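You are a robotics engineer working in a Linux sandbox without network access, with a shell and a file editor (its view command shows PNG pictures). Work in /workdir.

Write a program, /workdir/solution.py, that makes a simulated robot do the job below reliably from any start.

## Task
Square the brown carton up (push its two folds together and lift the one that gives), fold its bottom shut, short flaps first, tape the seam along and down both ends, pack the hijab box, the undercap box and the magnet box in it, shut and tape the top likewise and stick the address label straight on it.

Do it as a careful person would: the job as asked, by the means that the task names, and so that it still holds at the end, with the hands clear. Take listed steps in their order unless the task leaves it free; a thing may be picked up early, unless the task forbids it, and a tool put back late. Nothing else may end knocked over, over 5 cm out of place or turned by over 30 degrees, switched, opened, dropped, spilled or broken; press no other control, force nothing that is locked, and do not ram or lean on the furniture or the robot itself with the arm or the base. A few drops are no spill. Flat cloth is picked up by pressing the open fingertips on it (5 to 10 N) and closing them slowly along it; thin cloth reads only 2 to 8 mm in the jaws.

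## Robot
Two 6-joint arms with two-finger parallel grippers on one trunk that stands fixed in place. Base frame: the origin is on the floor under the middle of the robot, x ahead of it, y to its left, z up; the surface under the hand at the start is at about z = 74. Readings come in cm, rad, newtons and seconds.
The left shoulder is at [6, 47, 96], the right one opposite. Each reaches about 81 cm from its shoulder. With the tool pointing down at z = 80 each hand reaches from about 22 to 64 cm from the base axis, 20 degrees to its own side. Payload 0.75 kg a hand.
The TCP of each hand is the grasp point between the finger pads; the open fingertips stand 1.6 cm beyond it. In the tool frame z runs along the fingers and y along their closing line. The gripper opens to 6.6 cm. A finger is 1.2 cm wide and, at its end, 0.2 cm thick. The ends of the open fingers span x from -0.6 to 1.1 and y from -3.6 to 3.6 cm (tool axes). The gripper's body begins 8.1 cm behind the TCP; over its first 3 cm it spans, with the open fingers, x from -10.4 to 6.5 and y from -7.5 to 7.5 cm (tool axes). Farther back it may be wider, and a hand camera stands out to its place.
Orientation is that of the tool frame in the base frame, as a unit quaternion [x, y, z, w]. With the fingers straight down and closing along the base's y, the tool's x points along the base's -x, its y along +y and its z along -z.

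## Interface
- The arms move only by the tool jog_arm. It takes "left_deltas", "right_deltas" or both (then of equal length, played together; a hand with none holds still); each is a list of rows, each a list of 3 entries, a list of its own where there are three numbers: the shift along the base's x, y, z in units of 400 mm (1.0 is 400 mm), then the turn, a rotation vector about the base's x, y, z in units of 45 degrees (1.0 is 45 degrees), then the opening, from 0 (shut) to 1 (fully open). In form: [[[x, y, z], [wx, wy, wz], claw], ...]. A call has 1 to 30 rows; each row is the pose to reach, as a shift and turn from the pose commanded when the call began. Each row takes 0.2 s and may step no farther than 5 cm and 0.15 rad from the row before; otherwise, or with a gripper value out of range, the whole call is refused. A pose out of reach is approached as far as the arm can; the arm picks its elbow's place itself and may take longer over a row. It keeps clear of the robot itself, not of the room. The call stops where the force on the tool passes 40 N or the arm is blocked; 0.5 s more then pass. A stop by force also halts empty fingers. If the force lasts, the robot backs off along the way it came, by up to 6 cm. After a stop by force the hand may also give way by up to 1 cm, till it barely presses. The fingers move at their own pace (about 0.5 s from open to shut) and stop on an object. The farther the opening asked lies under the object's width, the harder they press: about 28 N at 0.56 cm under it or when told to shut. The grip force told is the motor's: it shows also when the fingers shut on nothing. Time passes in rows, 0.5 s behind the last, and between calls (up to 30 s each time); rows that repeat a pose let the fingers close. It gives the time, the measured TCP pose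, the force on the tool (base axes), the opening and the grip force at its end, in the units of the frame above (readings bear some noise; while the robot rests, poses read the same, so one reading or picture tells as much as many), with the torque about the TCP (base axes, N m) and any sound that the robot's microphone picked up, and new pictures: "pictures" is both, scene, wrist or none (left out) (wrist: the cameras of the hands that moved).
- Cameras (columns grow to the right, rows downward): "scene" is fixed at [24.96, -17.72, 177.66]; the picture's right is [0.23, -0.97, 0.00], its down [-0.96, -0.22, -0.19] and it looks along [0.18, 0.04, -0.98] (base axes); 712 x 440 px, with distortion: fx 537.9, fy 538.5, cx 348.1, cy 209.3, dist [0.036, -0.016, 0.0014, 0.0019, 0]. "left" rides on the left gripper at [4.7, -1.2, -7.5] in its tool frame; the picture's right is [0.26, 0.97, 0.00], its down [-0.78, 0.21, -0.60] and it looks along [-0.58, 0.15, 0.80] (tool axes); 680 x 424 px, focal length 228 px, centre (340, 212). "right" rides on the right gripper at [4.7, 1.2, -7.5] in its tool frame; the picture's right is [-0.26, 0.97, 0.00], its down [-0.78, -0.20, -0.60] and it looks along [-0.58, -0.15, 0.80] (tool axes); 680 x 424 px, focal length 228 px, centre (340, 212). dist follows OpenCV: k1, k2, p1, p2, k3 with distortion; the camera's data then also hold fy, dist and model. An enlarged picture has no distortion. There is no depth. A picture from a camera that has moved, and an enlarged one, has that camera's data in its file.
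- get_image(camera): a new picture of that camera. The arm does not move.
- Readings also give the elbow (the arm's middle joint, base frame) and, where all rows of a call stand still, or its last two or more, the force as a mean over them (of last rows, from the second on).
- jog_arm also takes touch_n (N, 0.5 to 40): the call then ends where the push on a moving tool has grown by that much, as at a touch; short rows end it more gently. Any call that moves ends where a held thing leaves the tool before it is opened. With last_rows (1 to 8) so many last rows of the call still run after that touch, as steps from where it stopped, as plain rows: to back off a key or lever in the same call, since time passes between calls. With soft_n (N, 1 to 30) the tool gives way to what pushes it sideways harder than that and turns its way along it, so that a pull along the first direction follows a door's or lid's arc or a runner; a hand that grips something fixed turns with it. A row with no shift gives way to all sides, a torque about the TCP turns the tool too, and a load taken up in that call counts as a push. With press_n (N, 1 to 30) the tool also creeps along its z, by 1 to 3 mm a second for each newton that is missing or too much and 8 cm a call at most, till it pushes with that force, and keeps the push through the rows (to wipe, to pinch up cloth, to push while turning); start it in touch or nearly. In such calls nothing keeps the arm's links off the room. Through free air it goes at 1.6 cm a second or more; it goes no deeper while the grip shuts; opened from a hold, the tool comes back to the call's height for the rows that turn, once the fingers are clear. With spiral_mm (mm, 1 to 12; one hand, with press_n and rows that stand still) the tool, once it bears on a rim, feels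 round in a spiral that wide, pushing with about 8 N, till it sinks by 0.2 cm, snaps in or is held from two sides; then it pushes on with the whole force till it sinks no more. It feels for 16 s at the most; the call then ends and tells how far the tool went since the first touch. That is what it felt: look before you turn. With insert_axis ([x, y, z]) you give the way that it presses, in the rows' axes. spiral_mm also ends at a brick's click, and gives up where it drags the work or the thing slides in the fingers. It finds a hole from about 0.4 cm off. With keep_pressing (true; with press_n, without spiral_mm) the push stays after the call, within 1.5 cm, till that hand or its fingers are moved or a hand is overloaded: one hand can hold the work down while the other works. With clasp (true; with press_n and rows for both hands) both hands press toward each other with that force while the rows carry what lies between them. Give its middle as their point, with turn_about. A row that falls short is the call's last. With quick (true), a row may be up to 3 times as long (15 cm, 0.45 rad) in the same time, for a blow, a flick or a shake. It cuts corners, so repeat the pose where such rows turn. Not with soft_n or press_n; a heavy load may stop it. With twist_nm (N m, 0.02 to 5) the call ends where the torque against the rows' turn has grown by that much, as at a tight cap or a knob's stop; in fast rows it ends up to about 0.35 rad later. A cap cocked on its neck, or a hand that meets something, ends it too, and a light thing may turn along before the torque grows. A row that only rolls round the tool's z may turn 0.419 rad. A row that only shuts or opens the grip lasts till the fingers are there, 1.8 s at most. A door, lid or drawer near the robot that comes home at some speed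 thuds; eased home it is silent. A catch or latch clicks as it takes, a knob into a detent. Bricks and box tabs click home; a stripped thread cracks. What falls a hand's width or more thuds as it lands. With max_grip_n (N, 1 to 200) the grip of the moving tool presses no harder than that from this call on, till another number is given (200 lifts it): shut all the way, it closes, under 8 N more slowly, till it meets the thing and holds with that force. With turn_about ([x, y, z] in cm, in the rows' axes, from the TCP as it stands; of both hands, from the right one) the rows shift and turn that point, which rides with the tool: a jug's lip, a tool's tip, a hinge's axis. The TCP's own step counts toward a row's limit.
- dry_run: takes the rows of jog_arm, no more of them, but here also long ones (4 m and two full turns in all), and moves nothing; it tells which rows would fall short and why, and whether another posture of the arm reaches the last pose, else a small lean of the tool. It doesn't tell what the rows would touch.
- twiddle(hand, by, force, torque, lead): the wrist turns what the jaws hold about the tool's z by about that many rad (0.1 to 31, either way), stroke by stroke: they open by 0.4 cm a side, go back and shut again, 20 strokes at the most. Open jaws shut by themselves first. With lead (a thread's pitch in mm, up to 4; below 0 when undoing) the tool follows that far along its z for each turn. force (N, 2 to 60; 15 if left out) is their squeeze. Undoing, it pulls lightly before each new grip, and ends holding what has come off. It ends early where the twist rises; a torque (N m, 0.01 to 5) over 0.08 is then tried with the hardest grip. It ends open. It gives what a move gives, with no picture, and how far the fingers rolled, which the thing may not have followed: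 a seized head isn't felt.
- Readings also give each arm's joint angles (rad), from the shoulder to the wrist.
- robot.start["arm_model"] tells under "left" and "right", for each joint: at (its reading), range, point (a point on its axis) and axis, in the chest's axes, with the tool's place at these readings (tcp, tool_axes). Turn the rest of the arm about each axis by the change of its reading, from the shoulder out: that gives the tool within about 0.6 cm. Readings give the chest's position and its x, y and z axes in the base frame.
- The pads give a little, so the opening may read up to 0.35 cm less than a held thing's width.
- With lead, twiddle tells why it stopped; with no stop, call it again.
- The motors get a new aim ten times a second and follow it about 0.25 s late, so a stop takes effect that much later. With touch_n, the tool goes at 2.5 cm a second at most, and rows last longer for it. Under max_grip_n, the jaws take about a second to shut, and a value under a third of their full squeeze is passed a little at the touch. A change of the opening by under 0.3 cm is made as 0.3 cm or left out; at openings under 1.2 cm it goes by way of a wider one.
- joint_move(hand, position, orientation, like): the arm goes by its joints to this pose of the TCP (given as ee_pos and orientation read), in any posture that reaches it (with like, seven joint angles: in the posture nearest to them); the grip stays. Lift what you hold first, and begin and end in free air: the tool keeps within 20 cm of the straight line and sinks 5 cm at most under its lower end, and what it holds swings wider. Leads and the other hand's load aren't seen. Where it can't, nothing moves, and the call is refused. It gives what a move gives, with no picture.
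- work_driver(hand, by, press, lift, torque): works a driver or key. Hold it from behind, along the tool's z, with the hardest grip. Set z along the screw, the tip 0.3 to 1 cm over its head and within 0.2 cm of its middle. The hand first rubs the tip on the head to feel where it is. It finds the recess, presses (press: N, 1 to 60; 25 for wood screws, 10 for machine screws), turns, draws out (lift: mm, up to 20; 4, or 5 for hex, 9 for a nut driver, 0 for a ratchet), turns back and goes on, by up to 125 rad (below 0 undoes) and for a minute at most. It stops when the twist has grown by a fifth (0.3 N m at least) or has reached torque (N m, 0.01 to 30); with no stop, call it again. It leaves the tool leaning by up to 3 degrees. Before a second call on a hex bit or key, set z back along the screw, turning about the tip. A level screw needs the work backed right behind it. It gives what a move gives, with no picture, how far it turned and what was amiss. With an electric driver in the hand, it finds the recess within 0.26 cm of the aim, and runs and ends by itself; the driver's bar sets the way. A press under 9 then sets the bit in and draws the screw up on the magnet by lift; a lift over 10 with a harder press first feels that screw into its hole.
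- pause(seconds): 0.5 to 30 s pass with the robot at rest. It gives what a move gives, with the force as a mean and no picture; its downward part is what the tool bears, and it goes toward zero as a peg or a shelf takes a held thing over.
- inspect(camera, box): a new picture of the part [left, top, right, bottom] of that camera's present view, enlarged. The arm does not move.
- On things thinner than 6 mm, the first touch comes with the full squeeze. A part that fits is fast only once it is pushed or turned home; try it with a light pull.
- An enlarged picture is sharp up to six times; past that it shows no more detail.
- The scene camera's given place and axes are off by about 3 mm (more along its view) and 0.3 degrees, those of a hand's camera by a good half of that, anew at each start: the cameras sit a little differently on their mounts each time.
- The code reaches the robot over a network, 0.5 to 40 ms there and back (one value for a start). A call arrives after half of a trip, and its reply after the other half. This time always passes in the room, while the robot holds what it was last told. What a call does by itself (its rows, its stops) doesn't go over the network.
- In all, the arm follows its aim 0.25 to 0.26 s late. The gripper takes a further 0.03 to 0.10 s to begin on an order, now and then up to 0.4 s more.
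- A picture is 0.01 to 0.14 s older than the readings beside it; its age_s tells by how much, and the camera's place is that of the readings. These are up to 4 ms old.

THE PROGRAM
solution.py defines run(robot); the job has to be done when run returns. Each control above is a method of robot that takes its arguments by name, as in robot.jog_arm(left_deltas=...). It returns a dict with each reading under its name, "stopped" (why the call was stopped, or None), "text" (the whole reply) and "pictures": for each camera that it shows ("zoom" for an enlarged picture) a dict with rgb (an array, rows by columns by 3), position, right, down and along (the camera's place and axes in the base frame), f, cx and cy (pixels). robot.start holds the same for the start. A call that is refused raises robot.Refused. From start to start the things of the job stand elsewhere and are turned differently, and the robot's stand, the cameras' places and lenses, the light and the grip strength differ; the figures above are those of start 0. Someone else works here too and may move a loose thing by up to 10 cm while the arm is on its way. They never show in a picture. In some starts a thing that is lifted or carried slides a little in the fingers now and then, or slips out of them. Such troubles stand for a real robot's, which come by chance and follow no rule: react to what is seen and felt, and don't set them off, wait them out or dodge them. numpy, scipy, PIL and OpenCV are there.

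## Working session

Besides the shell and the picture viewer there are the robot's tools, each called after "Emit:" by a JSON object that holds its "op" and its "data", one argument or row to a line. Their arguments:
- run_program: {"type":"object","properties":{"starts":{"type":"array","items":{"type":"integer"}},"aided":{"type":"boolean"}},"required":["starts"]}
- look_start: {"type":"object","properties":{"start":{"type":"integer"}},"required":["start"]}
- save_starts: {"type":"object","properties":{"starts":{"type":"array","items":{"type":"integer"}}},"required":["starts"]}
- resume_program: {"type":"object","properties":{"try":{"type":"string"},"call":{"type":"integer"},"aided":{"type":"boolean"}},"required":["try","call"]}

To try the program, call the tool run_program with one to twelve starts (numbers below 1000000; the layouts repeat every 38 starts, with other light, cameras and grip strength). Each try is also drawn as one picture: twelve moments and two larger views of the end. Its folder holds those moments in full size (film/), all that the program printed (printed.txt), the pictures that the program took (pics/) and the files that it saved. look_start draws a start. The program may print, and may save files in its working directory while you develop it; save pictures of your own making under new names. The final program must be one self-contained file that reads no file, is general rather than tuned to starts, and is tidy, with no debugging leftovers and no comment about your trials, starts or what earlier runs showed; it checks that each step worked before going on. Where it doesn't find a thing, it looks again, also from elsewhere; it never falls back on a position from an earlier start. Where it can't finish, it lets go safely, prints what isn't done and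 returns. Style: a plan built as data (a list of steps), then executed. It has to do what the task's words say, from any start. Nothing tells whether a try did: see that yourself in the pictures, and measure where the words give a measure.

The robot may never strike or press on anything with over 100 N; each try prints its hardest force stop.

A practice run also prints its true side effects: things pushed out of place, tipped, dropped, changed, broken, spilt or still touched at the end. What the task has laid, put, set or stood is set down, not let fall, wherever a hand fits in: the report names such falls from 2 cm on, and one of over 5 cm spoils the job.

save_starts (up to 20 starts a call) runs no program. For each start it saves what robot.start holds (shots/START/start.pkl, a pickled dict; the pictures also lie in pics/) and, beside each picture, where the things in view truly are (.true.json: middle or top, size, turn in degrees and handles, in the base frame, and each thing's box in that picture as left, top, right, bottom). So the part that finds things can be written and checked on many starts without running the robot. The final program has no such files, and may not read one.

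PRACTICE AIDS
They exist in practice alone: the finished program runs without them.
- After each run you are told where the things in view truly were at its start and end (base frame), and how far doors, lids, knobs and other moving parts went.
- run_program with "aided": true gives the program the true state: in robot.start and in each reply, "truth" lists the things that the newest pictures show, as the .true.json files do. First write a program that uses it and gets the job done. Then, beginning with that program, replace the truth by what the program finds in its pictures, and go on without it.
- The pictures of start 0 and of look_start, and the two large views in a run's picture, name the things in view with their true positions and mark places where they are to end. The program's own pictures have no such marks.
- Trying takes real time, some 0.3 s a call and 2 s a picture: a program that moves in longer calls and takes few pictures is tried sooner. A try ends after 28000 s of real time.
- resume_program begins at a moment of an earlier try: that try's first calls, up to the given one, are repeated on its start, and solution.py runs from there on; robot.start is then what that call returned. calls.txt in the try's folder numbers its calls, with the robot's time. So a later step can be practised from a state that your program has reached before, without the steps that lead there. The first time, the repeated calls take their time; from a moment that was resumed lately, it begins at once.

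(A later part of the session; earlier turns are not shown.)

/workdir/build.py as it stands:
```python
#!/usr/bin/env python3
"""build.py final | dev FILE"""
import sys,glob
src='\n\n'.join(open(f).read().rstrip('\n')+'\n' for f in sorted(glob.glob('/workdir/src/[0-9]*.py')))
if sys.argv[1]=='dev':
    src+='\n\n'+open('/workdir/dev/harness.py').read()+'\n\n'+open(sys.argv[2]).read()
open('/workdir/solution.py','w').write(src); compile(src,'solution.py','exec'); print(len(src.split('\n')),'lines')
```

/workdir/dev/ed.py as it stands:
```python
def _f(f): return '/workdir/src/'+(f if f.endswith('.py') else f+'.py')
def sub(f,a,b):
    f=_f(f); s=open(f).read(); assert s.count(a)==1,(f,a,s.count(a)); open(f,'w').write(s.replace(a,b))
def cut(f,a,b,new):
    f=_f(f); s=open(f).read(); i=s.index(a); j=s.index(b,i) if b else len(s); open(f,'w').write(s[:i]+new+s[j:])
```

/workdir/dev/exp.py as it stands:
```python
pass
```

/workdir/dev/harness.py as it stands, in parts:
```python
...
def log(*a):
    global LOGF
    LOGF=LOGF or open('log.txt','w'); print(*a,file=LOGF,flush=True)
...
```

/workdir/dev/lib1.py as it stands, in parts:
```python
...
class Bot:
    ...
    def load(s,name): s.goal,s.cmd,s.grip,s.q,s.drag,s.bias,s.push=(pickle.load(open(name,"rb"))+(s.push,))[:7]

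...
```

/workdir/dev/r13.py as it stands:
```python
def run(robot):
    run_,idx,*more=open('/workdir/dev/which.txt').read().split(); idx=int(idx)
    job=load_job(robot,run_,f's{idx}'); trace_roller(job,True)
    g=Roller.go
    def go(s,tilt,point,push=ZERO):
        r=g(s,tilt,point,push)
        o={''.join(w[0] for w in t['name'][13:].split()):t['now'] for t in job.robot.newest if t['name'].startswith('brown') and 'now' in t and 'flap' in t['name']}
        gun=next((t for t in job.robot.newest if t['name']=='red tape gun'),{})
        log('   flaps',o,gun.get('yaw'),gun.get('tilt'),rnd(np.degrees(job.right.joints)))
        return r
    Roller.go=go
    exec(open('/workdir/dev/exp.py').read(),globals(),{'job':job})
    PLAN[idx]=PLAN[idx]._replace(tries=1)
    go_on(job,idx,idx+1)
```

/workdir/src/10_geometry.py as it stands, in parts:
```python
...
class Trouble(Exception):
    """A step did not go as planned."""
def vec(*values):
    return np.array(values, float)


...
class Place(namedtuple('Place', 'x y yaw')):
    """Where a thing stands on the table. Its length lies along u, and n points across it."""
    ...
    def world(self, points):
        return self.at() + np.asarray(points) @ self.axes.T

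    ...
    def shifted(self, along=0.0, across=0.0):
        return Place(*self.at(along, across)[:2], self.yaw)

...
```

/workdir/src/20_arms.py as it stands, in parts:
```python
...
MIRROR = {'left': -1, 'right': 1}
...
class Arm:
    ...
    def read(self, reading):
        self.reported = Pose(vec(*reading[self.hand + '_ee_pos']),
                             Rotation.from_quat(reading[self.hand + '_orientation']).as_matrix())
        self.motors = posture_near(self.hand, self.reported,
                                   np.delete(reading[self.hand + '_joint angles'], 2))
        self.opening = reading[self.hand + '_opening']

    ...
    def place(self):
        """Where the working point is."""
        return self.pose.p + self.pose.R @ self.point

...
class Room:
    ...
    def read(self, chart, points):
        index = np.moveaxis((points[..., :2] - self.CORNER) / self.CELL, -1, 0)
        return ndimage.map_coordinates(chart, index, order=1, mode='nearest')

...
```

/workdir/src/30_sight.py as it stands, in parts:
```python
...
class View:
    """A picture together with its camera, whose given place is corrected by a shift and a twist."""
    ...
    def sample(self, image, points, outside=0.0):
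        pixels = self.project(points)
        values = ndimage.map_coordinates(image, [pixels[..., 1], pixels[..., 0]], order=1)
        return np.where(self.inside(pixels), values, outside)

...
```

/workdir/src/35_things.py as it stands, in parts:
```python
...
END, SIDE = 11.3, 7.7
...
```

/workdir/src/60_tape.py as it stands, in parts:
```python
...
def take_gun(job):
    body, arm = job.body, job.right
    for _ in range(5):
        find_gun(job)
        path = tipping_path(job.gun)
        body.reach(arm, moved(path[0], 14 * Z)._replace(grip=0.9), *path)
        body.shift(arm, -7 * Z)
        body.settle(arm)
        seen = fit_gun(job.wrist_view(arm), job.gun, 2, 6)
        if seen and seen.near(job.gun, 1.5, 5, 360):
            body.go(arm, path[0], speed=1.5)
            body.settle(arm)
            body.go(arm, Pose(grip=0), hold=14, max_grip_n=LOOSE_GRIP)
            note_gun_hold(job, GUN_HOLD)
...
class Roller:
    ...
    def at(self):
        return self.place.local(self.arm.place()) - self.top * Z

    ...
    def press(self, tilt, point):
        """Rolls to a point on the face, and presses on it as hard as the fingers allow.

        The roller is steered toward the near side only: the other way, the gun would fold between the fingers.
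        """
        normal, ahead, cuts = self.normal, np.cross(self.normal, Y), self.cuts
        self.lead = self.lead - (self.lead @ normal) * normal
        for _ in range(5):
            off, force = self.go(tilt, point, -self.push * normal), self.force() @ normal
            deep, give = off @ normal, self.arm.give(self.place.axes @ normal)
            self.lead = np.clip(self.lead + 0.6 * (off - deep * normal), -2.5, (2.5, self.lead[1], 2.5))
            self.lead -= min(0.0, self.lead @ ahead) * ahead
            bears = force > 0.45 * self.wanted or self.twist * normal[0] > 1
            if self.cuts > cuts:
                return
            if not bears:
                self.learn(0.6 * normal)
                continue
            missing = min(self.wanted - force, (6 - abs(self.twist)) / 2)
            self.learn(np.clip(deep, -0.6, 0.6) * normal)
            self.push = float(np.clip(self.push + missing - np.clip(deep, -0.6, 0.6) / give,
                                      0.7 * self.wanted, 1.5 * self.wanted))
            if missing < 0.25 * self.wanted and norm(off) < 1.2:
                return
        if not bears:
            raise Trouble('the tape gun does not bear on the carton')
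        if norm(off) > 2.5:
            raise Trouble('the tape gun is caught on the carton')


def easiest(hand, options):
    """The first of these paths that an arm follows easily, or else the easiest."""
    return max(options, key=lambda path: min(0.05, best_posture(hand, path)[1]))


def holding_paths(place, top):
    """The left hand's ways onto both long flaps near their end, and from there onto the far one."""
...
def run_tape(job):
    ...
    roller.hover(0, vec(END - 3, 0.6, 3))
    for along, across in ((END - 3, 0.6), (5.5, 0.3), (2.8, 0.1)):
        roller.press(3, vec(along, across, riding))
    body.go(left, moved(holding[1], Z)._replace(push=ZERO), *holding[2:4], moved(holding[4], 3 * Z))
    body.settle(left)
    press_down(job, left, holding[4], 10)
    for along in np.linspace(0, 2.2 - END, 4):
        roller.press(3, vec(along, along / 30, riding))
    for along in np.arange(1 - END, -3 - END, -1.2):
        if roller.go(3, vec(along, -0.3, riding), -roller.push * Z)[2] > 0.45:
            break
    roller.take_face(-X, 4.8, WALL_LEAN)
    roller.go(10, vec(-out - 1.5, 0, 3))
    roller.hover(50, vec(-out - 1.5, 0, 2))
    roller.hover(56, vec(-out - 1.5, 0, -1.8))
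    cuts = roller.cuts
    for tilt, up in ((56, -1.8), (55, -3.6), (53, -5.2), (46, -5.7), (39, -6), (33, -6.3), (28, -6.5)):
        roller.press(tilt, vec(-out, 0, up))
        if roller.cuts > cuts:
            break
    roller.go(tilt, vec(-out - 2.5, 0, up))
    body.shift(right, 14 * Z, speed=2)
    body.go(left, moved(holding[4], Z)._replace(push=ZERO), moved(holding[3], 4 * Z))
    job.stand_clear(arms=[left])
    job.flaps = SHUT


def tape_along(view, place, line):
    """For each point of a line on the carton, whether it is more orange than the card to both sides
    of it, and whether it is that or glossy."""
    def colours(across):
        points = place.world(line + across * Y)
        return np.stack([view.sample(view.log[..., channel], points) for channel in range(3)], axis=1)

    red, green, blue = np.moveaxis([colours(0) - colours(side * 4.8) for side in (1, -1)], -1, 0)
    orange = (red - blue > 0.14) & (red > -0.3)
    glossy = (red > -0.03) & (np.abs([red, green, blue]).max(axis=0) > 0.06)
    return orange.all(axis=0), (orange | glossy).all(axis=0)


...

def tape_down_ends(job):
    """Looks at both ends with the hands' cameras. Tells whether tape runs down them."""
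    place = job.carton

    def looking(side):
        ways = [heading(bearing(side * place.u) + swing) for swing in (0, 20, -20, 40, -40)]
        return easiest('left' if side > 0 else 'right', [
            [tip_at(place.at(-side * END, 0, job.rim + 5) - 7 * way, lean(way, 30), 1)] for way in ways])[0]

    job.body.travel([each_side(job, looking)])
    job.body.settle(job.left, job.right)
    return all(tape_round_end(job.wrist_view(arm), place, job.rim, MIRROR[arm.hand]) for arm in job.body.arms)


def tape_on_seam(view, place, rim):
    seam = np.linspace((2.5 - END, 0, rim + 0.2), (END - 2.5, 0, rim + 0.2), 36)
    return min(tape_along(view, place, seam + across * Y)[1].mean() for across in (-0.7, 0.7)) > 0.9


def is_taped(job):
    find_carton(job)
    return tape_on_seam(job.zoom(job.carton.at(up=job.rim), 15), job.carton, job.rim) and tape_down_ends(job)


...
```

View /workdir/v/a.png

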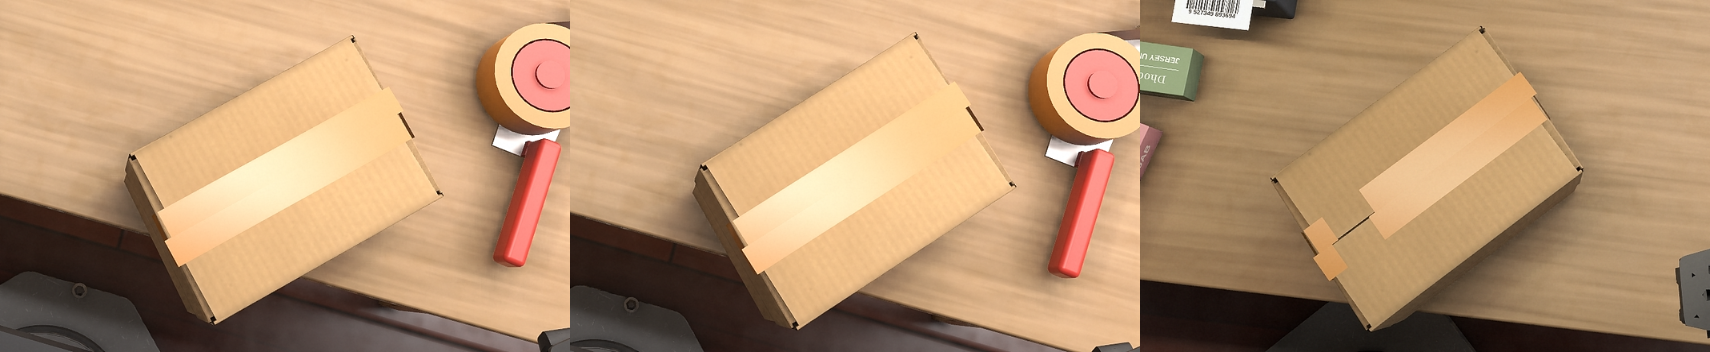

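```bash
cd /workdir/dev; python - <<'E'
from ed import *
cut('60_tape','def tape_along','def tape_down_ends','''def tape_signs(view, place, line):
    """Along a line on the carton: where its middle is more orange than the card to both sides,
    where it is glossy, and where the dark line of a bare seam shows."""
    def colours(across):
        points = place.world(line + np.multiply.outer(across, Y)[:, None])
        return np.stack([view.sample(view.log[..., channel], points) for channel in range(3)])

    middle = colours(np.linspace(-1.3, 1.3, 53))
    red, green, blue = np.median(middle, axis=1, keepdims=True) - colours(vec(-4.8, 4.8))
    groove = ndimage.grey_closing(middle[0], size=(15, 1)) - middle[0]
    return ((red - blue > 0.14).all(axis=0), ((red > -0.03) & (np.abs(blue) > 0.07)).all(axis=0),
            groove.max(axis=0) > 0.07)


def tape_round_end(view, place, rim, side):
    """Tells whether tape runs unbroken from the top round an end's edge and down its wall."""
    edge = vec(side * END, 0, rim + 0.2)
    orange, glossy, seam = tape_signs(view, place, np.linspace(edge - 4 * side * X, edge, 20))
    wall = tape_signs(view, place, np.linspace(edge - 0.7 * Z, edge - 3 * Z, 12))[0]
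    log('   tape end', *(''.join('.#'[int(c)] for c in x) for x in (orange | glossy, seam, wall)))
    return (seam & ~orange & ~glossy).mean() < 0.18 and wall.mean() > 0.6


''')
cut('60_tape','def tape_on_seam','def is_taped','''def tape_on_seam(view, place, rim):
    orange, glossy, seam = tape_signs(view, place, np.linspace((1.5 - END, 0, rim + 0.2),
                                                               (END - 1.5, 0, rim + 0.2), 40))
    log('   tape', *(''.join('.#'[int(c)] for c in x) for x in (orange | glossy, seam)))
    return (orange | glossy).mean() > 0.5 and seam.mean() < 0.06


''')
E
cd ..; cat > dev/t48.py <<'E'
import sys,glob,pickle,numpy as np,cv2
from PIL import Image
src='\n\n'.join(open(f).read() for f in sorted(glob.glob('/workdir/src/[0-9]*.py'))); L=[]; log=lambda *a:L.append(a); rnd=lambda x:x; exec(src)
for i,e in enumerate(pickle.load(open('/workdir/dev/ends.pkl','rb'))):
    r=tape_round_end(View(e['pic'],e['shift'],e['twist']),Place(*e['place']),e['rim'],MIRROR[e['hand']])
    if (L[-1][1]+L[-1][3]).count('.')>1 or not r: print(i,r,*L[-1][1:])
bad={4,5,11,12,*range(28,35),41,42,*range(55,59),61,62,65,66,*range(68,72),73,74,76}
for i,e in enumerate(pickle.load(open('/workdir/dev/tapes.pkl','rb'))):
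    v=View(e['pic'],balance=e['balance']); P=Place(*e['place']); r=tape_on_seam(v,P,e['rim'])
    if r==(i in bad) or (r and ('#' in L[-1][2] or L[-1][1].count('.')>3)) or (not r and L[-1][2].count('#')<6): print(i,r,i in bad,*L[-1][1:])
E
python dev/t48.py
```

```text
2 True ............###..### .................... ############
14 True .......#####....#### .................... ############
16 False .....####.......#... ............######## .......#####
18 False ...............#..## ...................# ............
22 True ###############..... ..................## ############
26 True ...............##### ................##.. ############
28 True ##########...#.##### ............####.... ############
32 True ####............#.## .................... ############
34 True ...............##### ..................#. ############
36 True ..................#. ...................# ############
38 False ###....####.......## ...........########. ############
0 False False ##############....................#..### ........................................
1 False False ##########.............................. ........................................
2 True False ###################################..... ........................................
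6 True False ############################....######## ........................................
7 True False ###############################......### ........................................
10 True False .####################################### ##......................................
14 True False .##################################..... #.......................................
15 True False ###################################..... ........................................
16 True False ####################################.... ........................................
17 True False #############################.....###### ........................................
18 True False .###############################.....### #.......................................
19 True False ###....################################# ........................................
20 True False ##...#.################################# ........................................
21 True False ...################################....# ........................................
22 True False ###############################....##### ........................................
23 True False ###############################....##### ........................................
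24 False False .#.......###.#..##.#######.##........... ........................................
25 True False ####.#..........###########.######...... ........................................
27 True False ##################################.....# ........................................
35 True False #####################......############# ........................................
36 True False #########################.#.....######## ........................................
37 True False ################....#################### ........................................
38 True False ###################......############### ........................................
43 True False ...#.############################......# ........................................
44 True False ##...##############################..... ........................................
45 True False #################################....... ........................................
46 True False ################################........ ........................................
47 True False ################################........ ........................................
48 True False ################################........ ........................................
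49 True False ###############################......... ........................................
50 True False ###############################......... ........................................
51 True False #############################........... ........................................
52 True False ##################################...... #.......................................
53 True False ####################################.... ........................................
54 True False ##########################......######## ........................................
59 True False ##############################.......### ........................................
60 True False ...##################################... ........................................
63 True False #################################.....## ........................................
67 True False #################....################### ........................................
72 True False .####################################... ........................................
```

```bash
cd /workdir/dev; python - <<'E'
from ed import *
sub('60_tape',"""    return ((red - blue > 0.14).all(axis=0), ((red > -0.03) & (np.abs(blue) > 0.07)).all(axis=0),
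            groove.max(axis=0) > 0.07)
""","""    glossy = (red > -0.03) & (np.abs([red, green, blue]).max(axis=0) > 0.06)
    return (red - blue > 0.14).all(axis=0), glossy.all(axis=0), groove.max(axis=0) > 0.07
""")
sub('60_tape',".mean() > 0.5 and seam.mean() < 0.06",".mean() > 0.3 and seam.mean() < 0.06")
E
cd ..; sed -i "s/L\[-1\]\[1\].count('.')>3/L[-1][1].count('.')>9/" dev/t48.py; python dev/t48.py;  python build.py dev dev/r13.py; echo 174_start7 16 > dev/which.txt
```

```text
2 True ...........######### .................... ############
14 True .....############### .................... ############
16 False #########.......#... ............######## .......#####
18 False #################### ...................# ............
34 True .############.###### ..................#. ############
36 True #.#################. ...................# ############
38 False ###########.......## ...........########. ############
10 True False .####################################### ##......................................
14 True False ######################################## #.......................................
18 True False .####################################### #.......................................
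51 True False ##############################.......... ........................................
52 True False ######################################## #.......................................
3148 lines
```

Emit:
{"op": "resume_program", "data": {
  "try": "174_start7",
  "call": 733,
  "aided": true
}}

```text
start 7: the program ran to its end; ended at 1445 s after 125 calls; force stops 0; side effects: none; picture: runs/181_start7/film.png
truly, at the start (base frame, cm): brown carton middle [36.4, -12.8, 74.2], turned -75.0 degrees; hijab box middle [46.8, 6.5, 75.9], turned 2.0 degrees; brown carton inside top [32.1, -13.9, 81.8], turned -75.0 degrees; undercap box middle [31.0, 15.3, 75.7], turned -136.0 degrees; magnet box middle [43.4, 21.4, 75.3], turned -15.0 degrees; address label middle [58.7, 20.7, 81.5], turned -55.0 degrees; brown carton back wall middle [40.2, -27.3, 75.1], turned to 178.0 degrees (shut 90.0, open 0.0); brown carton left wall middle [35.5, -9.4, 74.8], turned to 2.0 degrees (shut 90.0, open 0.0); brown carton front bottom flap middle [27.8, -15.0, 74.2], turned to 0.0 degrees (shut 90.0, open 0.0); brown carton front top flap middle [45.0, -10.5, 74.2], turned to 0.0 degrees (shut 90.0, open 0.0); brown carton back bottom flap middle [31.6, -29.5, 75.1], turned to 0.0 degrees (shut 90.0, open 0.0); brown carton left bottom flap middle [27.3, -11.5, 74.8], turned to 0.0 degrees (shut 90.0, open 0.0); brown carton back top flap middle [48.8, -25.0, 75.1], turned to 0.0 degrees (shut 90.0, open 0.0); brown carton left top flap middle [43.7, -7.2, 74.8], turned to 0.0 degrees (shut 90.0, open 0.0); rung bracket middle [32.5, 35.5, 76.1], turned -94.0 degrees; rung bracket middle [38.3, 35.5, 76.1], turned -90.0 degrees
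truly, at the end (base frame, cm): brown carton middle [43.2, -10.2, 79.2], turned -44.0 degrees; magnet box middle [37.7, -15.4, 82.8], turned 46.0 degrees; address label middle [58.7, 20.7, 81.5], turned -55.0 degrees; rung bracket middle [32.5, 35.5, 76.1], turned -94.0 degrees; rung bracket middle [38.3, 35.5, 76.1], turned -90.0 degrees; brown carton back top flap middle [35.4, -18.7, 84.3], turned to 90.1 degrees (shut 90.0, open 0.0); brown carton right top flap middle [43.2, -21.1, 83.7], turned to 92.9 degrees (shut 90.0, open 0.0); rung bracket middle [44.1, 35.5, 76.1], turned -86.0 degrees; brown carton back wall middle [32.7, -21.5, 79.2], turned to 91.4 degrees (shut 90.0, open 0.0); rung middle [46.5, 40.7, 75.9], turned 0.0 degrees; rung middle [46.5, 45.5, 75.9], turned 0.0 degrees; brown carton right wall middle [46.0, -23.7, 79.2], turned to 88.6 degrees (shut 90.0, open 0.0); rung bracket middle [49.9, 35.5, 76.1], turned -94.0 degrees; red tape gun middle [50.2, -50.0, 76.9], turned 13.0 degrees; rung rest middle [46.5, 45.5, 75.0], turned -90.0 degrees; rung middle [46.5, 50.3, 75.9], turned 0.0 degrees
truly, parts that move: brown carton back wall turns from 90 (shut) to 0 (open) degrees: 178 at the start, 91.4 to 178 on the way, 91.4 at the end; brown carton left wall turns from 90 (shut) to 0 (open) degrees: 2 at the start, 2 to 88.6 on the way, 88.6 at the end; brown carton front bottom flap turns from 90 (shut) to 0 (open) degrees: 0 at the start, 0 to 0 on the way, 0 at the end; brown carton front top flap turns from 90 (shut) to 0 (open) degrees: 0 at the start, 0 to 90.3 on the way, 90.2 at the end; brown carton back bottom flap turns from 90 (shut) to 0 (open) degrees: 0 at the start, 0 to 90 on the way, 90 at the end; brown carton left bottom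 flap turns from 90 (shut) to 0 (open) degrees: 0 at the start, 0 to 0 on the way, 0 at the end; brown carton back top flap turns from 90 (shut) to 0 (open) degrees: 0 at the start, 0 to 90.4 on the way, 90.1 at the end; brown carton left top flap turns from 90 (shut) to 0 (open) degrees: 0 at the start, 0 to 90.3 on the way, 89.9 at the end
Trying to tape the top: the tape gun is caught on the carton.
UNDONE tape the top
```

```bash
cd /workdir; ./gt 181 16 60 130; ./endpics 181
```

```text
809 [0 0 1.7] 3 8.2 at [-0.1 -0.7 1.7] F [1 -0.4 7.1] TRUE ([1.1 -0.5 1.2] 8 11) rip | 7 101 [46.6 -16.5 125.8 -19.2 17.5 13.6]
811 [-3 -0.1 1.7] 3 8.5 at [-2.8 -0.5 1.6] F [1.2 -0.7 6.9] TRUE ([-1.5 -0.3 1.2] 8 11) rip | 5 101 [53.1 -15.3 124.9 -34.4 20.4 3
813 [-6.1 -0.2 1.7] 3 8.8 at [-6.1 -0.4 1.6] F [1 0 7.7] TRUE ([-4.7 -0.1 1.2] 8 12) rip | 6 101 [59.9 -14.1 124 -45.4 23.9 46.4]
815 [-9.1 -0.3 1.7] 3 8.3 at [-9.3 -0.4 1.6] F [1 -0.2 6.9] TRUE ([-7.7 -0.1 1.2] 9 12) rip | 7 102 [66 -12.1 122.3 -51.2 27.9 55.
817 [-10.3 -0.3 1.7] 3 8.6 at [-10.4 -0.3 1.7] F [0.9 -0 8.1] TRUE ([-8.7 -0 1.2] 9 12) | 8 102 [68 -11.4 121.7 -53.2 29.2 58.3]
819 [-11.5 -0.3 1.7] 3 8.6 at [-11.5 -0.3 1.7] F [1.3 -0.9 7.7] TRUE ([-9.9 0 1.2] 9 12) rip | 7 102 [70.2 -10.3 120.5 -54.2 31.1 
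821 [-12.7 -0.3 1.7] 3 8.6 at [-13.8 -1.2 0.2] F [0.2 -1.6 7.3] TRUE ([-12.3 -0.9 -0.3] 7 10) | 7 100 [73.1 -8 119.8 -53.8 32.8 63
823 [-14 0 3] 10 0 at [-12.4 -0.4 2.6] F [0.1 0.8 2.4] TRUE ([-11 -0.1 2.2] 15 2) | -39 91 [73.4 0.5 101.8 -40.4 48.1 42.9]
825 [-14 0 2] 50 0 at [-12.6 0.7 3.3] F [-0.4 1 1.8] TRUE ([-10.9 0.4 3.9] 56 3) | -42 93 [94.7 30.9 77.6 -68.4 82.2 44.8]
827 [-14 0 2] 50 0 at [-13.7 0.2 2.4] F [-0.5 1.1 2.1] TRUE ([-12.1 -0 2.8] 55 3) | -42 93 [96 32.5 76.9 -68.4 83.2 46.2]
829 [-14 0 2] 50 0 at [-14 -0 2] F [-0.3 1 1.8] TRUE ([-12.4 -0.2 2.5] 55 3) | -42 93 [96.2 32.9 76.5 -68 83.4 46.5]
831 [-14 0 -1.8] 56 0 at [-14.2 -0.1 -1.8] F [-0.4 1 1.5] TRUE ([-12.6 -0.4 -1.1] 61 3) | -42 93 [97.8 41.4 74.1 -70.9 85.5 49]
833 [-12.5 0 -1.8] 56 3.8 at [-13.5 0.3 -3.3] F [-6.6 0.7 2.5] pry -6 TRUE ([-12.2 -0.1 -2.7] 54 4) rip | -40 96 [96.7 37.5 82.2 -
835 [-12.5 0 -1.8] 56 3.4 at [-12.2 0.2 -0.8] F [-6.4 0.3 3.2] pry -7 TRUE ([-12.3 -0.3 -0.2] 54 2) rip | -40 97 [96.4 34.2 83.2 -
837 [-12.5 0 -3.6] 55 3.4 at [-7.3 0.3 0] F [0 0.3 3] TRUE ([-6.8 0.4 1.1] 66 0) rip | -43 91 [93.2 34.2 86.9 -74.4 81.5 49.8]
839 [-12.5 0 -3.6] 55 3.4 at [-10.1 0.3 -3.6] F [-0.1 -1.2 6.1] pry -7 TRUE ([-6.8 0.7 1] 75 2) | -43 89 [94.5 38.4 85.5 -75.1 81.
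841 [-12.5 0 -3.6] 55 3.4 at [-8.6 -0.2 -3.3] F [-0.3 0.3 3.6] pry -6 TRUE ([-4.8 -0.1 0.9] 72 1) | -44 89 [92.9 34.5 91 -75.3 79.
843 [-12.5 0 -3.6] 55 3.4 at [-8.9 -0.3 -3.3] F [-0.5 -0.5 4.7] pry -6 TRUE ([-4.5 -0.1 0.9] 73 1) rip | -44 89 [92.8 34.3 91.7 -7
845 [-12.5 0 -3.6] 55 3.4 at [-8.9 -0.3 -3.4] F [-0.6 -0.7 5.2] pry -6 TRUE ([-3.9 -0.1 1.1] 74 1) | -44 88 [92.4 33.8 93 -76.1 79
/workdir/runs/181_start7 2ls: cannot access 'pics/*_left.png': No such file or directory
```

View /workdir/v/a.png

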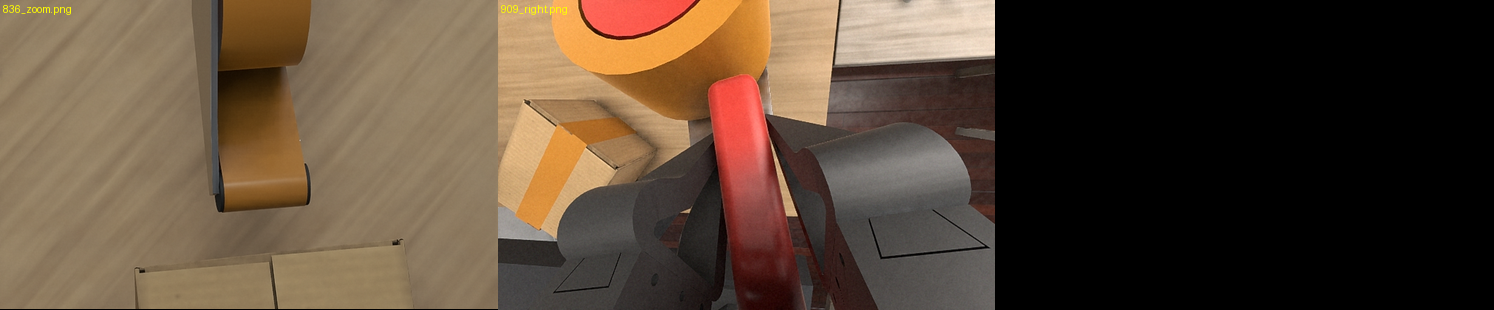

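```bash
cd /workdir/dev; python - <<'E'
from ed import *
sub('60_tape',"""        for _ in range(5):
            off, force = self.go(tilt, point, -self.push * normal), self.force() @ normal
""","""        for _ in range(5):
            point = point + max(0.0, (self.at() - point) @ ahead) * ahead
            off, force = self.go(tilt, point, -self.push * normal), self.force() @ normal
""")
sub('60_tape','''        """Rolls to a point on the face, and presses on it as hard as the fingers allow.
''','''        """Rolls on to a point on the face, never back, and presses on it as hard as the fingers allow.
''')
sub('60_tape',"vec(-out - 1.5, 0, -1.8))","vec(-out - 1.5, 0, -2.5))")
sub('60_tape',"((56, -1.8), (55, -3.6), (53, -5.2),","((56, -2.5), (55, -4), (53, -5.2),")
E
cd ..; python build.py dev dev/r13.py; echo 174_start7 16 > dev/which.txt
```

```text
3149 lines
```

Emit:
{"op": "resume_program", "data": {
  "try": "174_start7",
  "call": 733,
  "aided": true
}}

```text
start 7: the program ran to its end; ended at 1450 s after 118 calls; force stops 0; side effects: none; picture: runs/182_start7/film.png
truly, at the start (base frame, cm): brown carton middle [36.4, -12.8, 74.2], turned -75.0 degrees; hijab box middle [46.8, 6.5, 75.9], turned 2.0 degrees; brown carton inside top [32.1, -13.9, 81.8], turned -75.0 degrees; undercap box middle [31.0, 15.3, 75.7], turned -136.0 degrees; magnet box middle [43.4, 21.4, 75.3], turned -15.0 degrees; address label middle [58.7, 20.7, 81.5], turned -55.0 degrees; brown carton back wall middle [40.2, -27.3, 75.1], turned to 178.0 degrees (shut 90.0, open 0.0); brown carton left wall middle [35.5, -9.4, 74.8], turned to 2.0 degrees (shut 90.0, open 0.0); brown carton front bottom flap middle [27.8, -15.0, 74.2], turned to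 0.0 degrees (shut 90.0, open 0.0); brown carton front top flap middle [45.0, -10.5, 74.2], turned to 0.0 degrees (shut 90.0, open 0.0); brown carton back bottom flap middle [31.6, -29.5, 75.1], turned to 0.0 degrees (shut 90.0, open 0.0); brown carton left bottom flap middle [27.3, -11.5, 74.8], turned to 0.0 degrees (shut 90.0, open 0.0); brown carton back top flap middle [48.8, -25.0, 75.1], turned to 0.0 degrees (shut 90.0, open 0.0); brown carton left top flap middle [43.7, -7.2, 74.8], turned to 0.0 degrees (shut 90.0, open 0.0); rung bracket middle [32.5, 35.5, 76.1], turned -94.0 degrees; rung bracket middle [38.3, 35.5, 76.1], turned -90.0 degrees
truly, at the end (base frame, cm): brown carton middle [42.9, -10.5, 79.2], turned -45.0 degrees; address label middle [58.7, 20.7, 81.5], turned -55.0 degrees; brown carton left top flap middle [32.4, -10.8, 83.9], turned to 89.9 degrees (shut 90.0, open 0.0); brown carton right top flap middle [42.8, -21.3, 83.7], turned to 93.0 degrees (shut 90.0, open 0.0); brown carton left wall middle [29.7, -8.2, 79.2], turned to 88.6 degrees (shut 90.0, open 0.0); brown carton right wall middle [45.5, -24.0, 79.2], turned to 88.6 degrees (shut 90.0, open 0.0); brown carton left bottom flap middle [32.4, -10.8, 74.5], turned to 89.7 degrees (shut 90.0, open 0.0); brown carton front top flap middle [40.2, -13.2, 84.3], turned to 90.2 degrees (shut 90.0, open 0.0); brown carton back top flap middle [35.0, -18.9, 84.3], turned to 90.2 degrees (shut 90.0, open 0.0); brown carton back wall middle [32.3, -21.6, 79.2], turned to 91.4 degrees (shut 90.0, open 0.0); red tape gun middle [50.8, -49.8, 76.9], turned 11.0 degrees; leaflet middle [82.5, -5.9, 87.3], turned -93.0 degrees; rung bracket middle [32.5, 35.5, 76.1], turned -94.0 degrees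; rung bracket middle [38.3, 35.5, 76.1], turned -90.0 degrees
truly, parts that move: brown carton back wall turns from 90 (shut) to 0 (open) degrees: 178 at the start, 91.4 to 178 on the way, 91.4 at the end; brown carton left wall turns from 90 (shut) to 0 (open) degrees: 2 at the start, 2 to 88.6 on the way, 88.6 at the end; brown carton front bottom flap turns from 90 (shut) to 0 (open) degrees: 0 at the start, 0 to 0 on the way, 0 at the end; brown carton front top flap turns from 90 (shut) to 0 (open) degrees: 0 at the start, 0 to 90.4 on the way, 90.2 at the end; brown carton back bottom flap turns from 90 (shut) to 0 (open) degrees: 0 at the start, 0 to 90 on the way, 90 at the end; brown carton left bottom flap turns from 90 (shut) to 0 (open) degrees: 0 at the start, 0 to 89.7 on the way, 89.7 at the end; brown carton back top flap turns from 90 (shut) to 0 (open) degrees: 0 at the start, 0 to 90.4 on the way, 90.2 at the end; brown carton left top flap turns from 90 (shut) to 0 (open) degrees: 0 at the start, 0 to 91.3 on the way, 89.9 at the end
```

```bash
cd /workdir; ./gt 182 19 60 110; ./endpics 182
```

```text
809 [-9.1 -0.3 1.7] 3 10.5 at [-9 -0.5 1.7] F [1.3 -0.4 7.1] TRUE ([-7.4 -0.7 1.1] 9 9) | 0 99 [65.7 -12.6 122
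811 [-10.3 -0.3 1.7] 3 10.9 at [-10.2 -0.7 1.7] F [1.4 -0.9 6.8] TRUE ([-8.7 -0.8 1.1] 9 9) | 0 99 [68.1 -11.9
813 [-11.5 -0.3 1.7] 3 10.9 at [-11.4 -0.7 1.7] F [1.7 -2 7.7] TRUE ([-10 -0.7 1.1] 8 9) rip | -1 99 [70.4 -10
815 [-12.7 -0.3 1.7] 3 10.9 at [-13.8 -1.9 -0.2] F [0.3 -2.5 8.8] TRUE ([-12.5 -2.2 -0.8] 7 6) | -4 97 [73.5 -
817 [-14 0 3] 10 0 at [-12.5 -0.4 2.8] F [0.2 0 2.9] TRUE ([-11.2 -0.6 2.3] 15 0) | -48 89 [73.4 0.2 101.2 -39
819 [-14 0 2] 50 0 at [-12.6 0.5 3.2] F [-0.6 1.3 1.4] TRUE ([-11.2 -0.2 3.6] 55 0) | -45 91 [94.6 30.8 77.2 -
821 [-14 0 2] 50 0 at [-13.7 0.2 2.4] F [-0.4 0.7 2.2] TRUE ([-12.3 -0.4 2.7] 55 0) | -45 92 [95.9 33.2 75.2 -
823 [-14 0 2] 50 0 at [-13.9 0 2] F [-0.4 0.9 2] TRUE ([-12.3 -0.8 2.5] 56 0) | -46 92 [96.1 33.5 75.3 -67.6 8
825 [-14 0 -2.5] 56 0 at [-14.1 -0 -2.4] F [-0.3 0.7 1.8] TRUE ([-12.6 -0.7 -1.8] 61 0) | -46 92 [97.7 42.8 72
827 [-12.5 0 -2.5] 56 3.8 at [-14.1 0.5 -5] F [-5 0.4 3.2] pry -12 TRUE ([-12.8 -3 -4.5] 49 -7) rip | -52 97 [
829 [-12.5 0 -5] 56 3.4 at [-14.3 0 -5.6] F [-6.2 0.2 3.8] pry -20 TRUE ([-13.4 -4.5 -4.6] 43 -11) snap | -56 
831 [-15 0 -2.5] 56 0 at [-14.2 -0.4 -1.7] F [-2.1 0.8 2.8] pry -20 TRUE ([-13.4 -4.9 -0.7] 42 -12) | -57 97 [
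 tape ######################################## ........................................
 tape end #################### .................... ############
 tape end #################### .................... ############
/workdir/runs/182_start7 3
```

View /workdir/v/a.png

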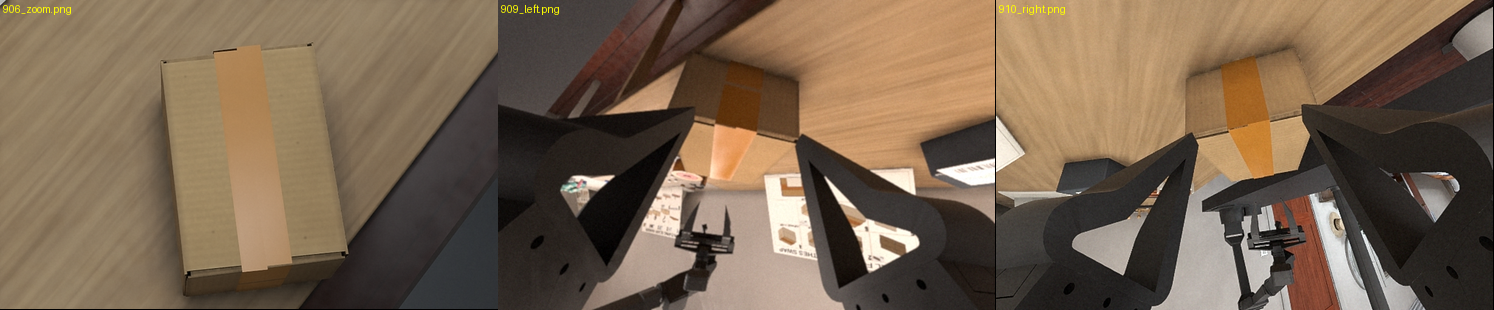

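```bash
cd /workdir/dev; python - <<'E'
from ed import *
sub('60_tape',"""    for along in np.arange(1 - END, -3 - END, -1.2):
        if roller.go(3, vec(along, -0.3, riding), -roller.push * Z)[2] > 0.45:
            break
""","""    roller.roll_off(3, riding)
""")
sub('60_tape',"""            raise Trouble('the tape gun is caught on the carton')
""","""            raise Trouble('the tape gun is caught on the carton')

    def roll_off(self, tilt, up):
        \"\"\"Rolls on along the top until the roller sinks over its edge, which tells where that is.\"\"\"
        for along in np.arange(1 - END, -3.5 - END, -1):
            if self.go(tilt, vec(along, -0.3, up), -0.75 * self.push * Z)[2] > 0.35:
                self.place = self.place.shifted(np.clip(self.at()[0] + END + 0.8, -1.8, 1.2))
                return
""")
sub('60_tape',"    roller.go(tilt, vec(-out - 2.5, 0, up))\n","    roller.go(tilt, roller.at() - 2.5 * X)\n")
E
cd ..; python build.py dev dev/r13.py; echo 174_start7 16 > dev/which.txt
```

```text
3154 lines
```

Emit:
{"op": "resume_program", "data": {
  "try": "174_start7",
  "call": 733,
  "aided": true
}}

```text
start 7: the program ran to its end; ended at 1451 s after 121 calls; force stops 0; side effects: none; picture: runs/183_start7/film.png
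truly, at the start (base frame, cm): brown carton middle [36.4, -12.8, 74.2], turned -75.0 degrees; hijab box middle [46.8, 6.5, 75.9], turned 2.0 degrees; brown carton inside top [32.1, -13.9, 81.8], turned -75.0 degrees; undercap box middle [31.0, 15.3, 75.7], turned -136.0 degrees; magnet box middle [43.4, 21.4, 75.3], turned -15.0 degrees; address label middle [58.7, 20.7, 81.5], turned -55.0 degrees; brown carton back wall middle [40.2, -27.3, 75.1], turned to 178.0 degrees (shut 90.0, open 0.0); brown carton left wall middle [35.5, -9.4, 74.8], turned to 2.0 degrees (shut 90.0, open 0.0); brown carton front bottom flap middle [27.8, -15.0, 74.2], turned to 0.0 degrees (shut 90.0, open 0.0); brown carton front top flap middle [45.0, -10.5, 74.2], turned to 0.0 degrees (shut 90.0, open 0.0); brown carton back bottom flap middle [31.6, -29.5, 75.1], turned to 0.0 degrees (shut 90.0, open 0.0); brown carton left bottom flap middle [27.3, -11.5, 74.8], turned to 0.0 degrees (shut 90.0, open 0.0); brown carton back top flap middle [48.8, -25.0, 75.1], turned to 0.0 degrees (shut 90.0, open 0.0); brown carton left top flap middle [43.7, -7.2, 74.8], turned to 0.0 degrees (shut 90.0, open 0.0); rung bracket middle [32.5, 35.5, 76.1], turned -94.0 degrees; rung bracket middle [38.3, 35.5, 76.1], turned -90.0 degrees
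truly, at the end (base frame, cm): brown carton middle [42.7, -10.0, 79.2], turned -46.0 degrees; address label middle [58.7, 20.7, 81.5], turned -55.0 degrees; brown carton left top flap middle [32.2, -10.1, 83.9], turned to 89.8 degrees (shut 90.0, open 0.0); brown carton right top flap middle [42.4, -20.8, 83.7], turned to 93.0 degrees (shut 90.0, open 0.0); brown carton left wall middle [29.5, -7.4, 79.2], turned to 88.6 degrees (shut 90.0, open 0.0); brown carton right wall middle [45.1, -23.5, 79.2], turned to 88.6 degrees (shut 90.0, open 0.0); brown carton left bottom flap middle [32.2, -10.1, 74.5], turned to 89.7 degrees (shut 90.0, open 0.0); brown carton front top flap middle [39.9, -12.6, 84.3], turned to 90.2 degrees (shut 90.0, open 0.0); brown carton back top flap middle [34.6, -18.3, 84.3], turned to 90.1 degrees (shut 90.0, open 0.0); brown carton back wall middle [31.9, -20.9, 79.2], turned to 91.4 degrees (shut 90.0, open 0.0); red tape gun middle [50.3, -49.9, 76.9], turned 13.0 degrees; leaflet middle [82.5, -5.9, 87.3], turned -93.0 degrees; rung bracket middle [32.5, 35.5, 76.1], turned -94.0 degrees; rung bracket middle [38.3, 35.5, 76.1], turned -90.0 degrees; rung bracket middle [44.1, 35.5, 76.1], turned -86.0 degrees
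truly, parts that move: brown carton back wall turns from 90 (shut) to 0 (open) degrees: 178 at the start, 91.4 to 178 on the way, 91.4 at the end; brown carton left wall turns from 90 (shut) to 0 (open) degrees: 2 at the start, 2 to 88.6 on the way, 88.6 at the end; brown carton front bottom flap turns from 90 (shut) to 0 (open) degrees: 0 at the start, 0 to 0 on the way, 0 at the end; brown carton front top flap turns from 90 (shut) to 0 (open) degrees: 0 at the start, 0 to 90.3 on the way, 90.2 at the end; brown carton back bottom flap turns from 90 (shut) to 0 (open) degrees: 0 at the start, 0 to 90 on the way, 90 at the end; brown carton left bottom flap turns from 90 (shut) to 0 (open) degrees: 0 at the start, 0 to 89.7 on the way, 89.7 at the end; brown carton back top flap turns from 90 (shut) to 0 (open) degrees: 0 at the start, 0 to 90.3 on the way, 90.1 at the end; brown carton left top flap turns from 90 (shut) to 0 (open) degrees: 0 at the start, 0 to 90.1 on the way, 89.8 at the end
```

```bash
cd /workdir; ./gt 183 2 60 110; grep "gun hold" runs/183*/log.txt;  echo 174_start3 6 > dev/which.txt
```

```text
775 [15.5 0 1] -32 0 at [15.6 0.3 0.8] F [0.2 1 1] TRUE ([15.2 0.6 0.6] -32 3) | 128 95 [-4.3 24.4 85.2 58.4 6
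778 [14.7 0 -4.5] -32 0 at [14.7 0.1 -4.3] F [0.8 1.4 1] TRUE ([14.5 0.8 -4.6] -31 4) | 127 95 [-3.7 26.6 92 6
780 [12.5 0 -4.3] -32 3.5 at [12.8 0.3 -4.2] F [4.7 0.8 2.6] pry 1 TRUE ([12.7 0.8 -4.6] -31 4) rip | 126 96 [
782 [12.5 0 -3.2] -32 3.7 at [12.4 -0 -3.3] F [3.7 0.6 2.2] pry 4 TRUE ([12.6 0.9 -3.6] -28 5) | 126 95 [-1.8 
784 [12.5 0 -1.4] -32 4.4 at [12.6 0.2 -1.3] F [5.3 1 2.7] pry 6 TRUE ([12.6 1.1 -1.5] -27 6) rip | 123 96 [-1
786 [12.8 0.3 3] -28 0 at [11.2 0.5 4.5] F [-0 1.3 0.8] pry -1 TRUE ([11.9 1.8 3.8] -26 14) | 106 105 [-3.2 10
788 [8.3 0.6 3] 0 0 at [9.1 0.2 2.8] F [-0 0.2 1] TRUE ([9.5 0.7 2.3] 2 13) | 35 103 [21.3 -12.5 120.7 45 25.6
790 [8.3 0.6 3] 0 0 at [8.4 0.5 2.9] F [-0.1 1.4 -1.3] TRUE ([8.7 1 2.5] 2 13) | 33 102 [23.4 -12.5 120.4 41.6
792 [8.3 0.6 1.7] 3 6.5 at [8.7 0.1 1.7] F [0.1 -0.7 6.4] TRUE ([8.8 0.5 1.3] 5 12) rip | 17 102 [26.6 -13.4 1
794 [5.5 0.3 1.7] 3 7.5 at [6.7 -0.2 1.7] F [1.1 -0.5 7.8] TRUE ([7.2 0.2 1.3] 8 13) rip | 11 102 [32.3 -15.7 
796 [5.5 0.3 1.7] 3 7.4 at [6 -0.2 1.7] F [1.2 -0.7 7.5] TRUE ([6.5 0.1 1.3] 8 13) | 11 102 [33.7 -15.9 125.7 
798 [2.8 0.1 1.7] 3 7.4 at [2.6 -0.4 1.8] F [0.9 -0.7 7] TRUE ([3.4 -0.4 1.2] 7 12) rip | 11 102 [40.5 -17.1 1
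804 [0 0 1.7] 3 8 at [0.1 -0.6 1.6] F [0.9 -0.3 7.3] TRUE ([1.4 -0.5 1.2] 8 12) rip | 9 102 [46.6 -17.2 126.8 
806 [-3 -0.1 1.7] 3 8 at [-2.8 -0.4 1.6] F [1 -0.4 6.4] TRUE ([-1.4 -0.3 1.2] 9 12) | 8 102 [53.5 -16.2 126 -3
808 [-6.1 -0.2 1.7] 3 8.9 at [-6.1 -0.5 1.6] F [1 -0.4 5.6] TRUE ([-4.6 -0.4 1.2] 9 12) rip | 8 102 [60.3 -15 
810 [-9.1 -0.3 1.7] 3 10.4 at [-8.9 -0.6 1.6] F [1.3 -1.1 7.1] TRUE ([-7.5 -0.5 1.2] 9 12) rip | 8 102 [66.6 -
812 [-10.3 -0.3 1.7] 3 7.7 at [-10.5 -0.4 1.7] F [1.2 -1.2 6] TRUE ([-9 -0.4 1.1] 8 12) | 10 102 [69.2 -11.9 1
814 [-11.3 -0.3 1.7] 3 7.7 at [-11.5 -0.3 1.7] F [0.8 0.8 6.4] TRUE ([-10.1 -0 1.2] 8 13) rip | 11 103 [70.9 -
816 [-12.3 -0.3 1.7] 3 7.7 at [-13.7 -1 0.4] F [-0.5 -0.9 8.7] TRUE ([-12.3 -0.9 -0.1] 7 11) | 12 101 [73.7 -9
818 [-14 0 3] 10 0 at [-12.5 -0.2 2.7] F [0.1 0.8 2.1] TRUE ([-12.7 0.1 2.3] 15 3) | -35 92 [76.4 1.5 100.7 -4
820 [-14 0 2] 50 0 at [-12.7 0.6 3.3] F [-0.5 0.9 1.8] TRUE ([-12.8 0.2 3.7] 55 3) | -41 93 [96.5 33 74.2 -68.
822 [-14 0 2] 50 0 at [-13.7 0.2 2.3] F [-0.7 0.9 2.2] TRUE ([-13.7 -0.1 2.8] 56 4) | -41 93 [97.7 34.9 73.1 -
824 [-14 0 -2.5] 56 0 at [-14 -0.1 -2.5] F [-0.3 0.8 1.7] TRUE ([-14.1 -0.3 -1.8] 62 3) | -42 93 [99.2 44.5 70
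826 [-12.5 0 -2.5] 56 3.8 at [-12 0.2 -3.4] F [-4.3 0.5 2.5] pry -5 TRUE ([-12.3 -0.3 -2.9] 57 3) rip | -42 94
828 [-12.5 0 -4] 55 3.5 at [-12.4 0.1 -3.5] F [-6.4 -0.5 3.9] pry -6 TRUE ([-12.3 -0.5 -3.2] 53 4) | -40 96 [9
830 [-12.5 0 -5.2] 53 3.4 at [-12.6 0.1 -4.9] F [-6.8 -0.5 4.3] pry -7 TRUE ([-12.3 -0.4 -4.5] 51 5) rip | -39
832 [-12.5 0 -5.7] 46 3.4 at [-12.3 -0.1 -5.6] F [-7.2 -0.8 5.3] pry -6 TRUE ([-12.4 -0.3 -5.6] 44 5) snap rip
834 [-14.8 -0.1 -5.6] 46 0 at [-13.4 -0.5 -6] F [-0.8 0.7 2.3] pry -6 TRUE ([-13.5 -1 -6] 44 2) | -41 95 [95.3
 tape ######################################## ........................................
 tape end #################### .................... ############
 tape end #################### .................... ############
   gun hold True [0.0, 0.0, -0.1] -0.1 2.19
   gun hold True [-0.1, 0.0, 0.1] 2.8 2.19
   gun hold True [-0.2, 0.0, -0.0] 0.6 2.19
```

Emit:
{"op": "resume_program", "data": {
  "try": "174_start3",
  "call": 252,
  "aided": true
}}

```text
start 3: the program ran to its end; ended at 674 s after 143 calls; force stops 0; side effects: none; picture: runs/184_start3/film.png
truly, at the start (base frame, cm): brown carton middle [44.0, -15.5, 74.2], turned -90.0 degrees; hijab box middle [32.8, 5.4, 75.9], turned -3.0 degrees; brown carton inside top [39.5, -15.5, 81.8], turned -90.0 degrees; undercap box middle [52.5, 1.5, 75.7], turned -29.0 degrees; magnet box middle [30.3, 22.7, 75.3], turned 153.0 degrees; address label middle [56.0, 14.0, 81.5], turned -90.0 degrees; brown carton left bottom flap middle [35.5, -12.0, 74.8], turned to 0.0 degrees (shut 90.0, open 0.0); brown carton front bottom flap middle [35.1, -15.5, 74.2], turned to 0.0 degrees (shut 90.0, open 0.0); brown carton left wall middle [44.0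, -12.0, 74.8], turned to 2.0 degrees (shut 90.0, open 0.0); brown carton back bottom flap middle [35.1, -30.5, 75.1], turned to 0.0 degrees (shut 90.0, open 0.0); rung bracket middle [32.5, 30.5, 76.1], turned -94.0 degrees; rung bracket middle [38.3, 30.5, 76.1], turned -90.0 degrees; brown carton back wall middle [44.0, -30.5, 75.1], turned to 178.0 degrees (shut 90.0, open 0.0); rung bracket middle [44.1, 30.5, 76.1], turned -86.0 degrees; label feeder middle [58.6, 14.0, 77.7], turned -90.0 degrees; brown carton left top flap middle [52.5, -12.0, 74.8], turned to 0.0 degrees (shut 90.0, open 0.0)
truly, at the end (base frame, cm): brown carton middle [34.0, -22.9, 86.6], turned -42.0 degrees; hijab box middle [44.3, 23.0, 75.9], turned 11.0 degrees; brown carton inside top [39.1, -17.2, 91.1], turned -42.0 degrees; undercap box middle [30.4, 24.6, 75.7], turned -108.0 degrees; magnet box middle [58.4, 24.5, 75.3], turned 85.0 degrees; address label middle [56.0, 14.0, 81.5], turned -90.0 degrees; brown carton left bottom flap middle [33.7, -12.5, 91.0], turned to 94.8 degrees (shut 90.0, open 0.0); brown carton right bottom flap middle [44.9, -22.2, 91.0], turned to 94.5 degrees (shut 90.0, open 0.0); brown carton left wall middle [31.0, -9.9, 86.6], turned to 87.8 degrees (shut 90.0, open 0.0); brown carton right wall middle [47.7, -24.8, 86.6], turned to 87.8 degrees (shut 90.0, open 0.0); brown carton front bottom flap middle [36.5, -20.1, 91.7], turned to 90.4 degrees (shut 90.0, open 0.0); brown carton back bottom flap middle [42.1, -14.7, 91.7], turned to 90.3 degrees (shut 90.0, open 0.0); brown carton left top flap middle [31.0, -9.9, 78.2], turned to 0.0 degrees (shut 90.0, open 0.0); brown carton right top flap middle [47.6, -24.8, 78.2], turned to 0.0 degrees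 (shut 90.0, open 0.0); brown carton back wall middle [44.7, -11.8, 86.6], turned to 92.2 degrees (shut 90.0, open 0.0); brown carton front top flap middle [34.0, -22.8, 77.8], turned to 1.2 degrees (shut 90.0, open 0.0)
truly, parts that move: brown carton left bottom flap turns from 90 (shut) to 0 (open) degrees: 0 at the start, 0 to 95.6 on the way, 94.8 at the end; brown carton front bottom flap turns from 90 (shut) to 0 (open) degrees: 0 at the start, 0 to 90.5 on the way, 90.4 at the end; brown carton left wall turns from 90 (shut) to 0 (open) degrees: 2 at the start, 2 to 87.9 on the way, 87.8 at the end; brown carton back bottom flap turns from 90 (shut) to 0 (open) degrees: 0 at the start, 0 to 90.4 on the way, 90.3 at the end; brown carton back wall turns from 90 (shut) to 0 (open) degrees: 178 at the start, 92.1 to 178 on the way, 92.2 at the end; brown carton left top flap turns from 90 (shut) to 0 (open) degrees: 0 at the start, 0 to 0 on the way, 0 at the end; brown carton right bottom flap turns from 90 (shut) to 0 (open) degrees: 94.6 at the start, 94.5 to 94.6 on the way, 94.5 at the end; brown carton right wall turns from 90 (shut) to 0 (open) degrees: 87.9 at the start, 87.4 to 87.9 on the way, 87.8 at the end
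```

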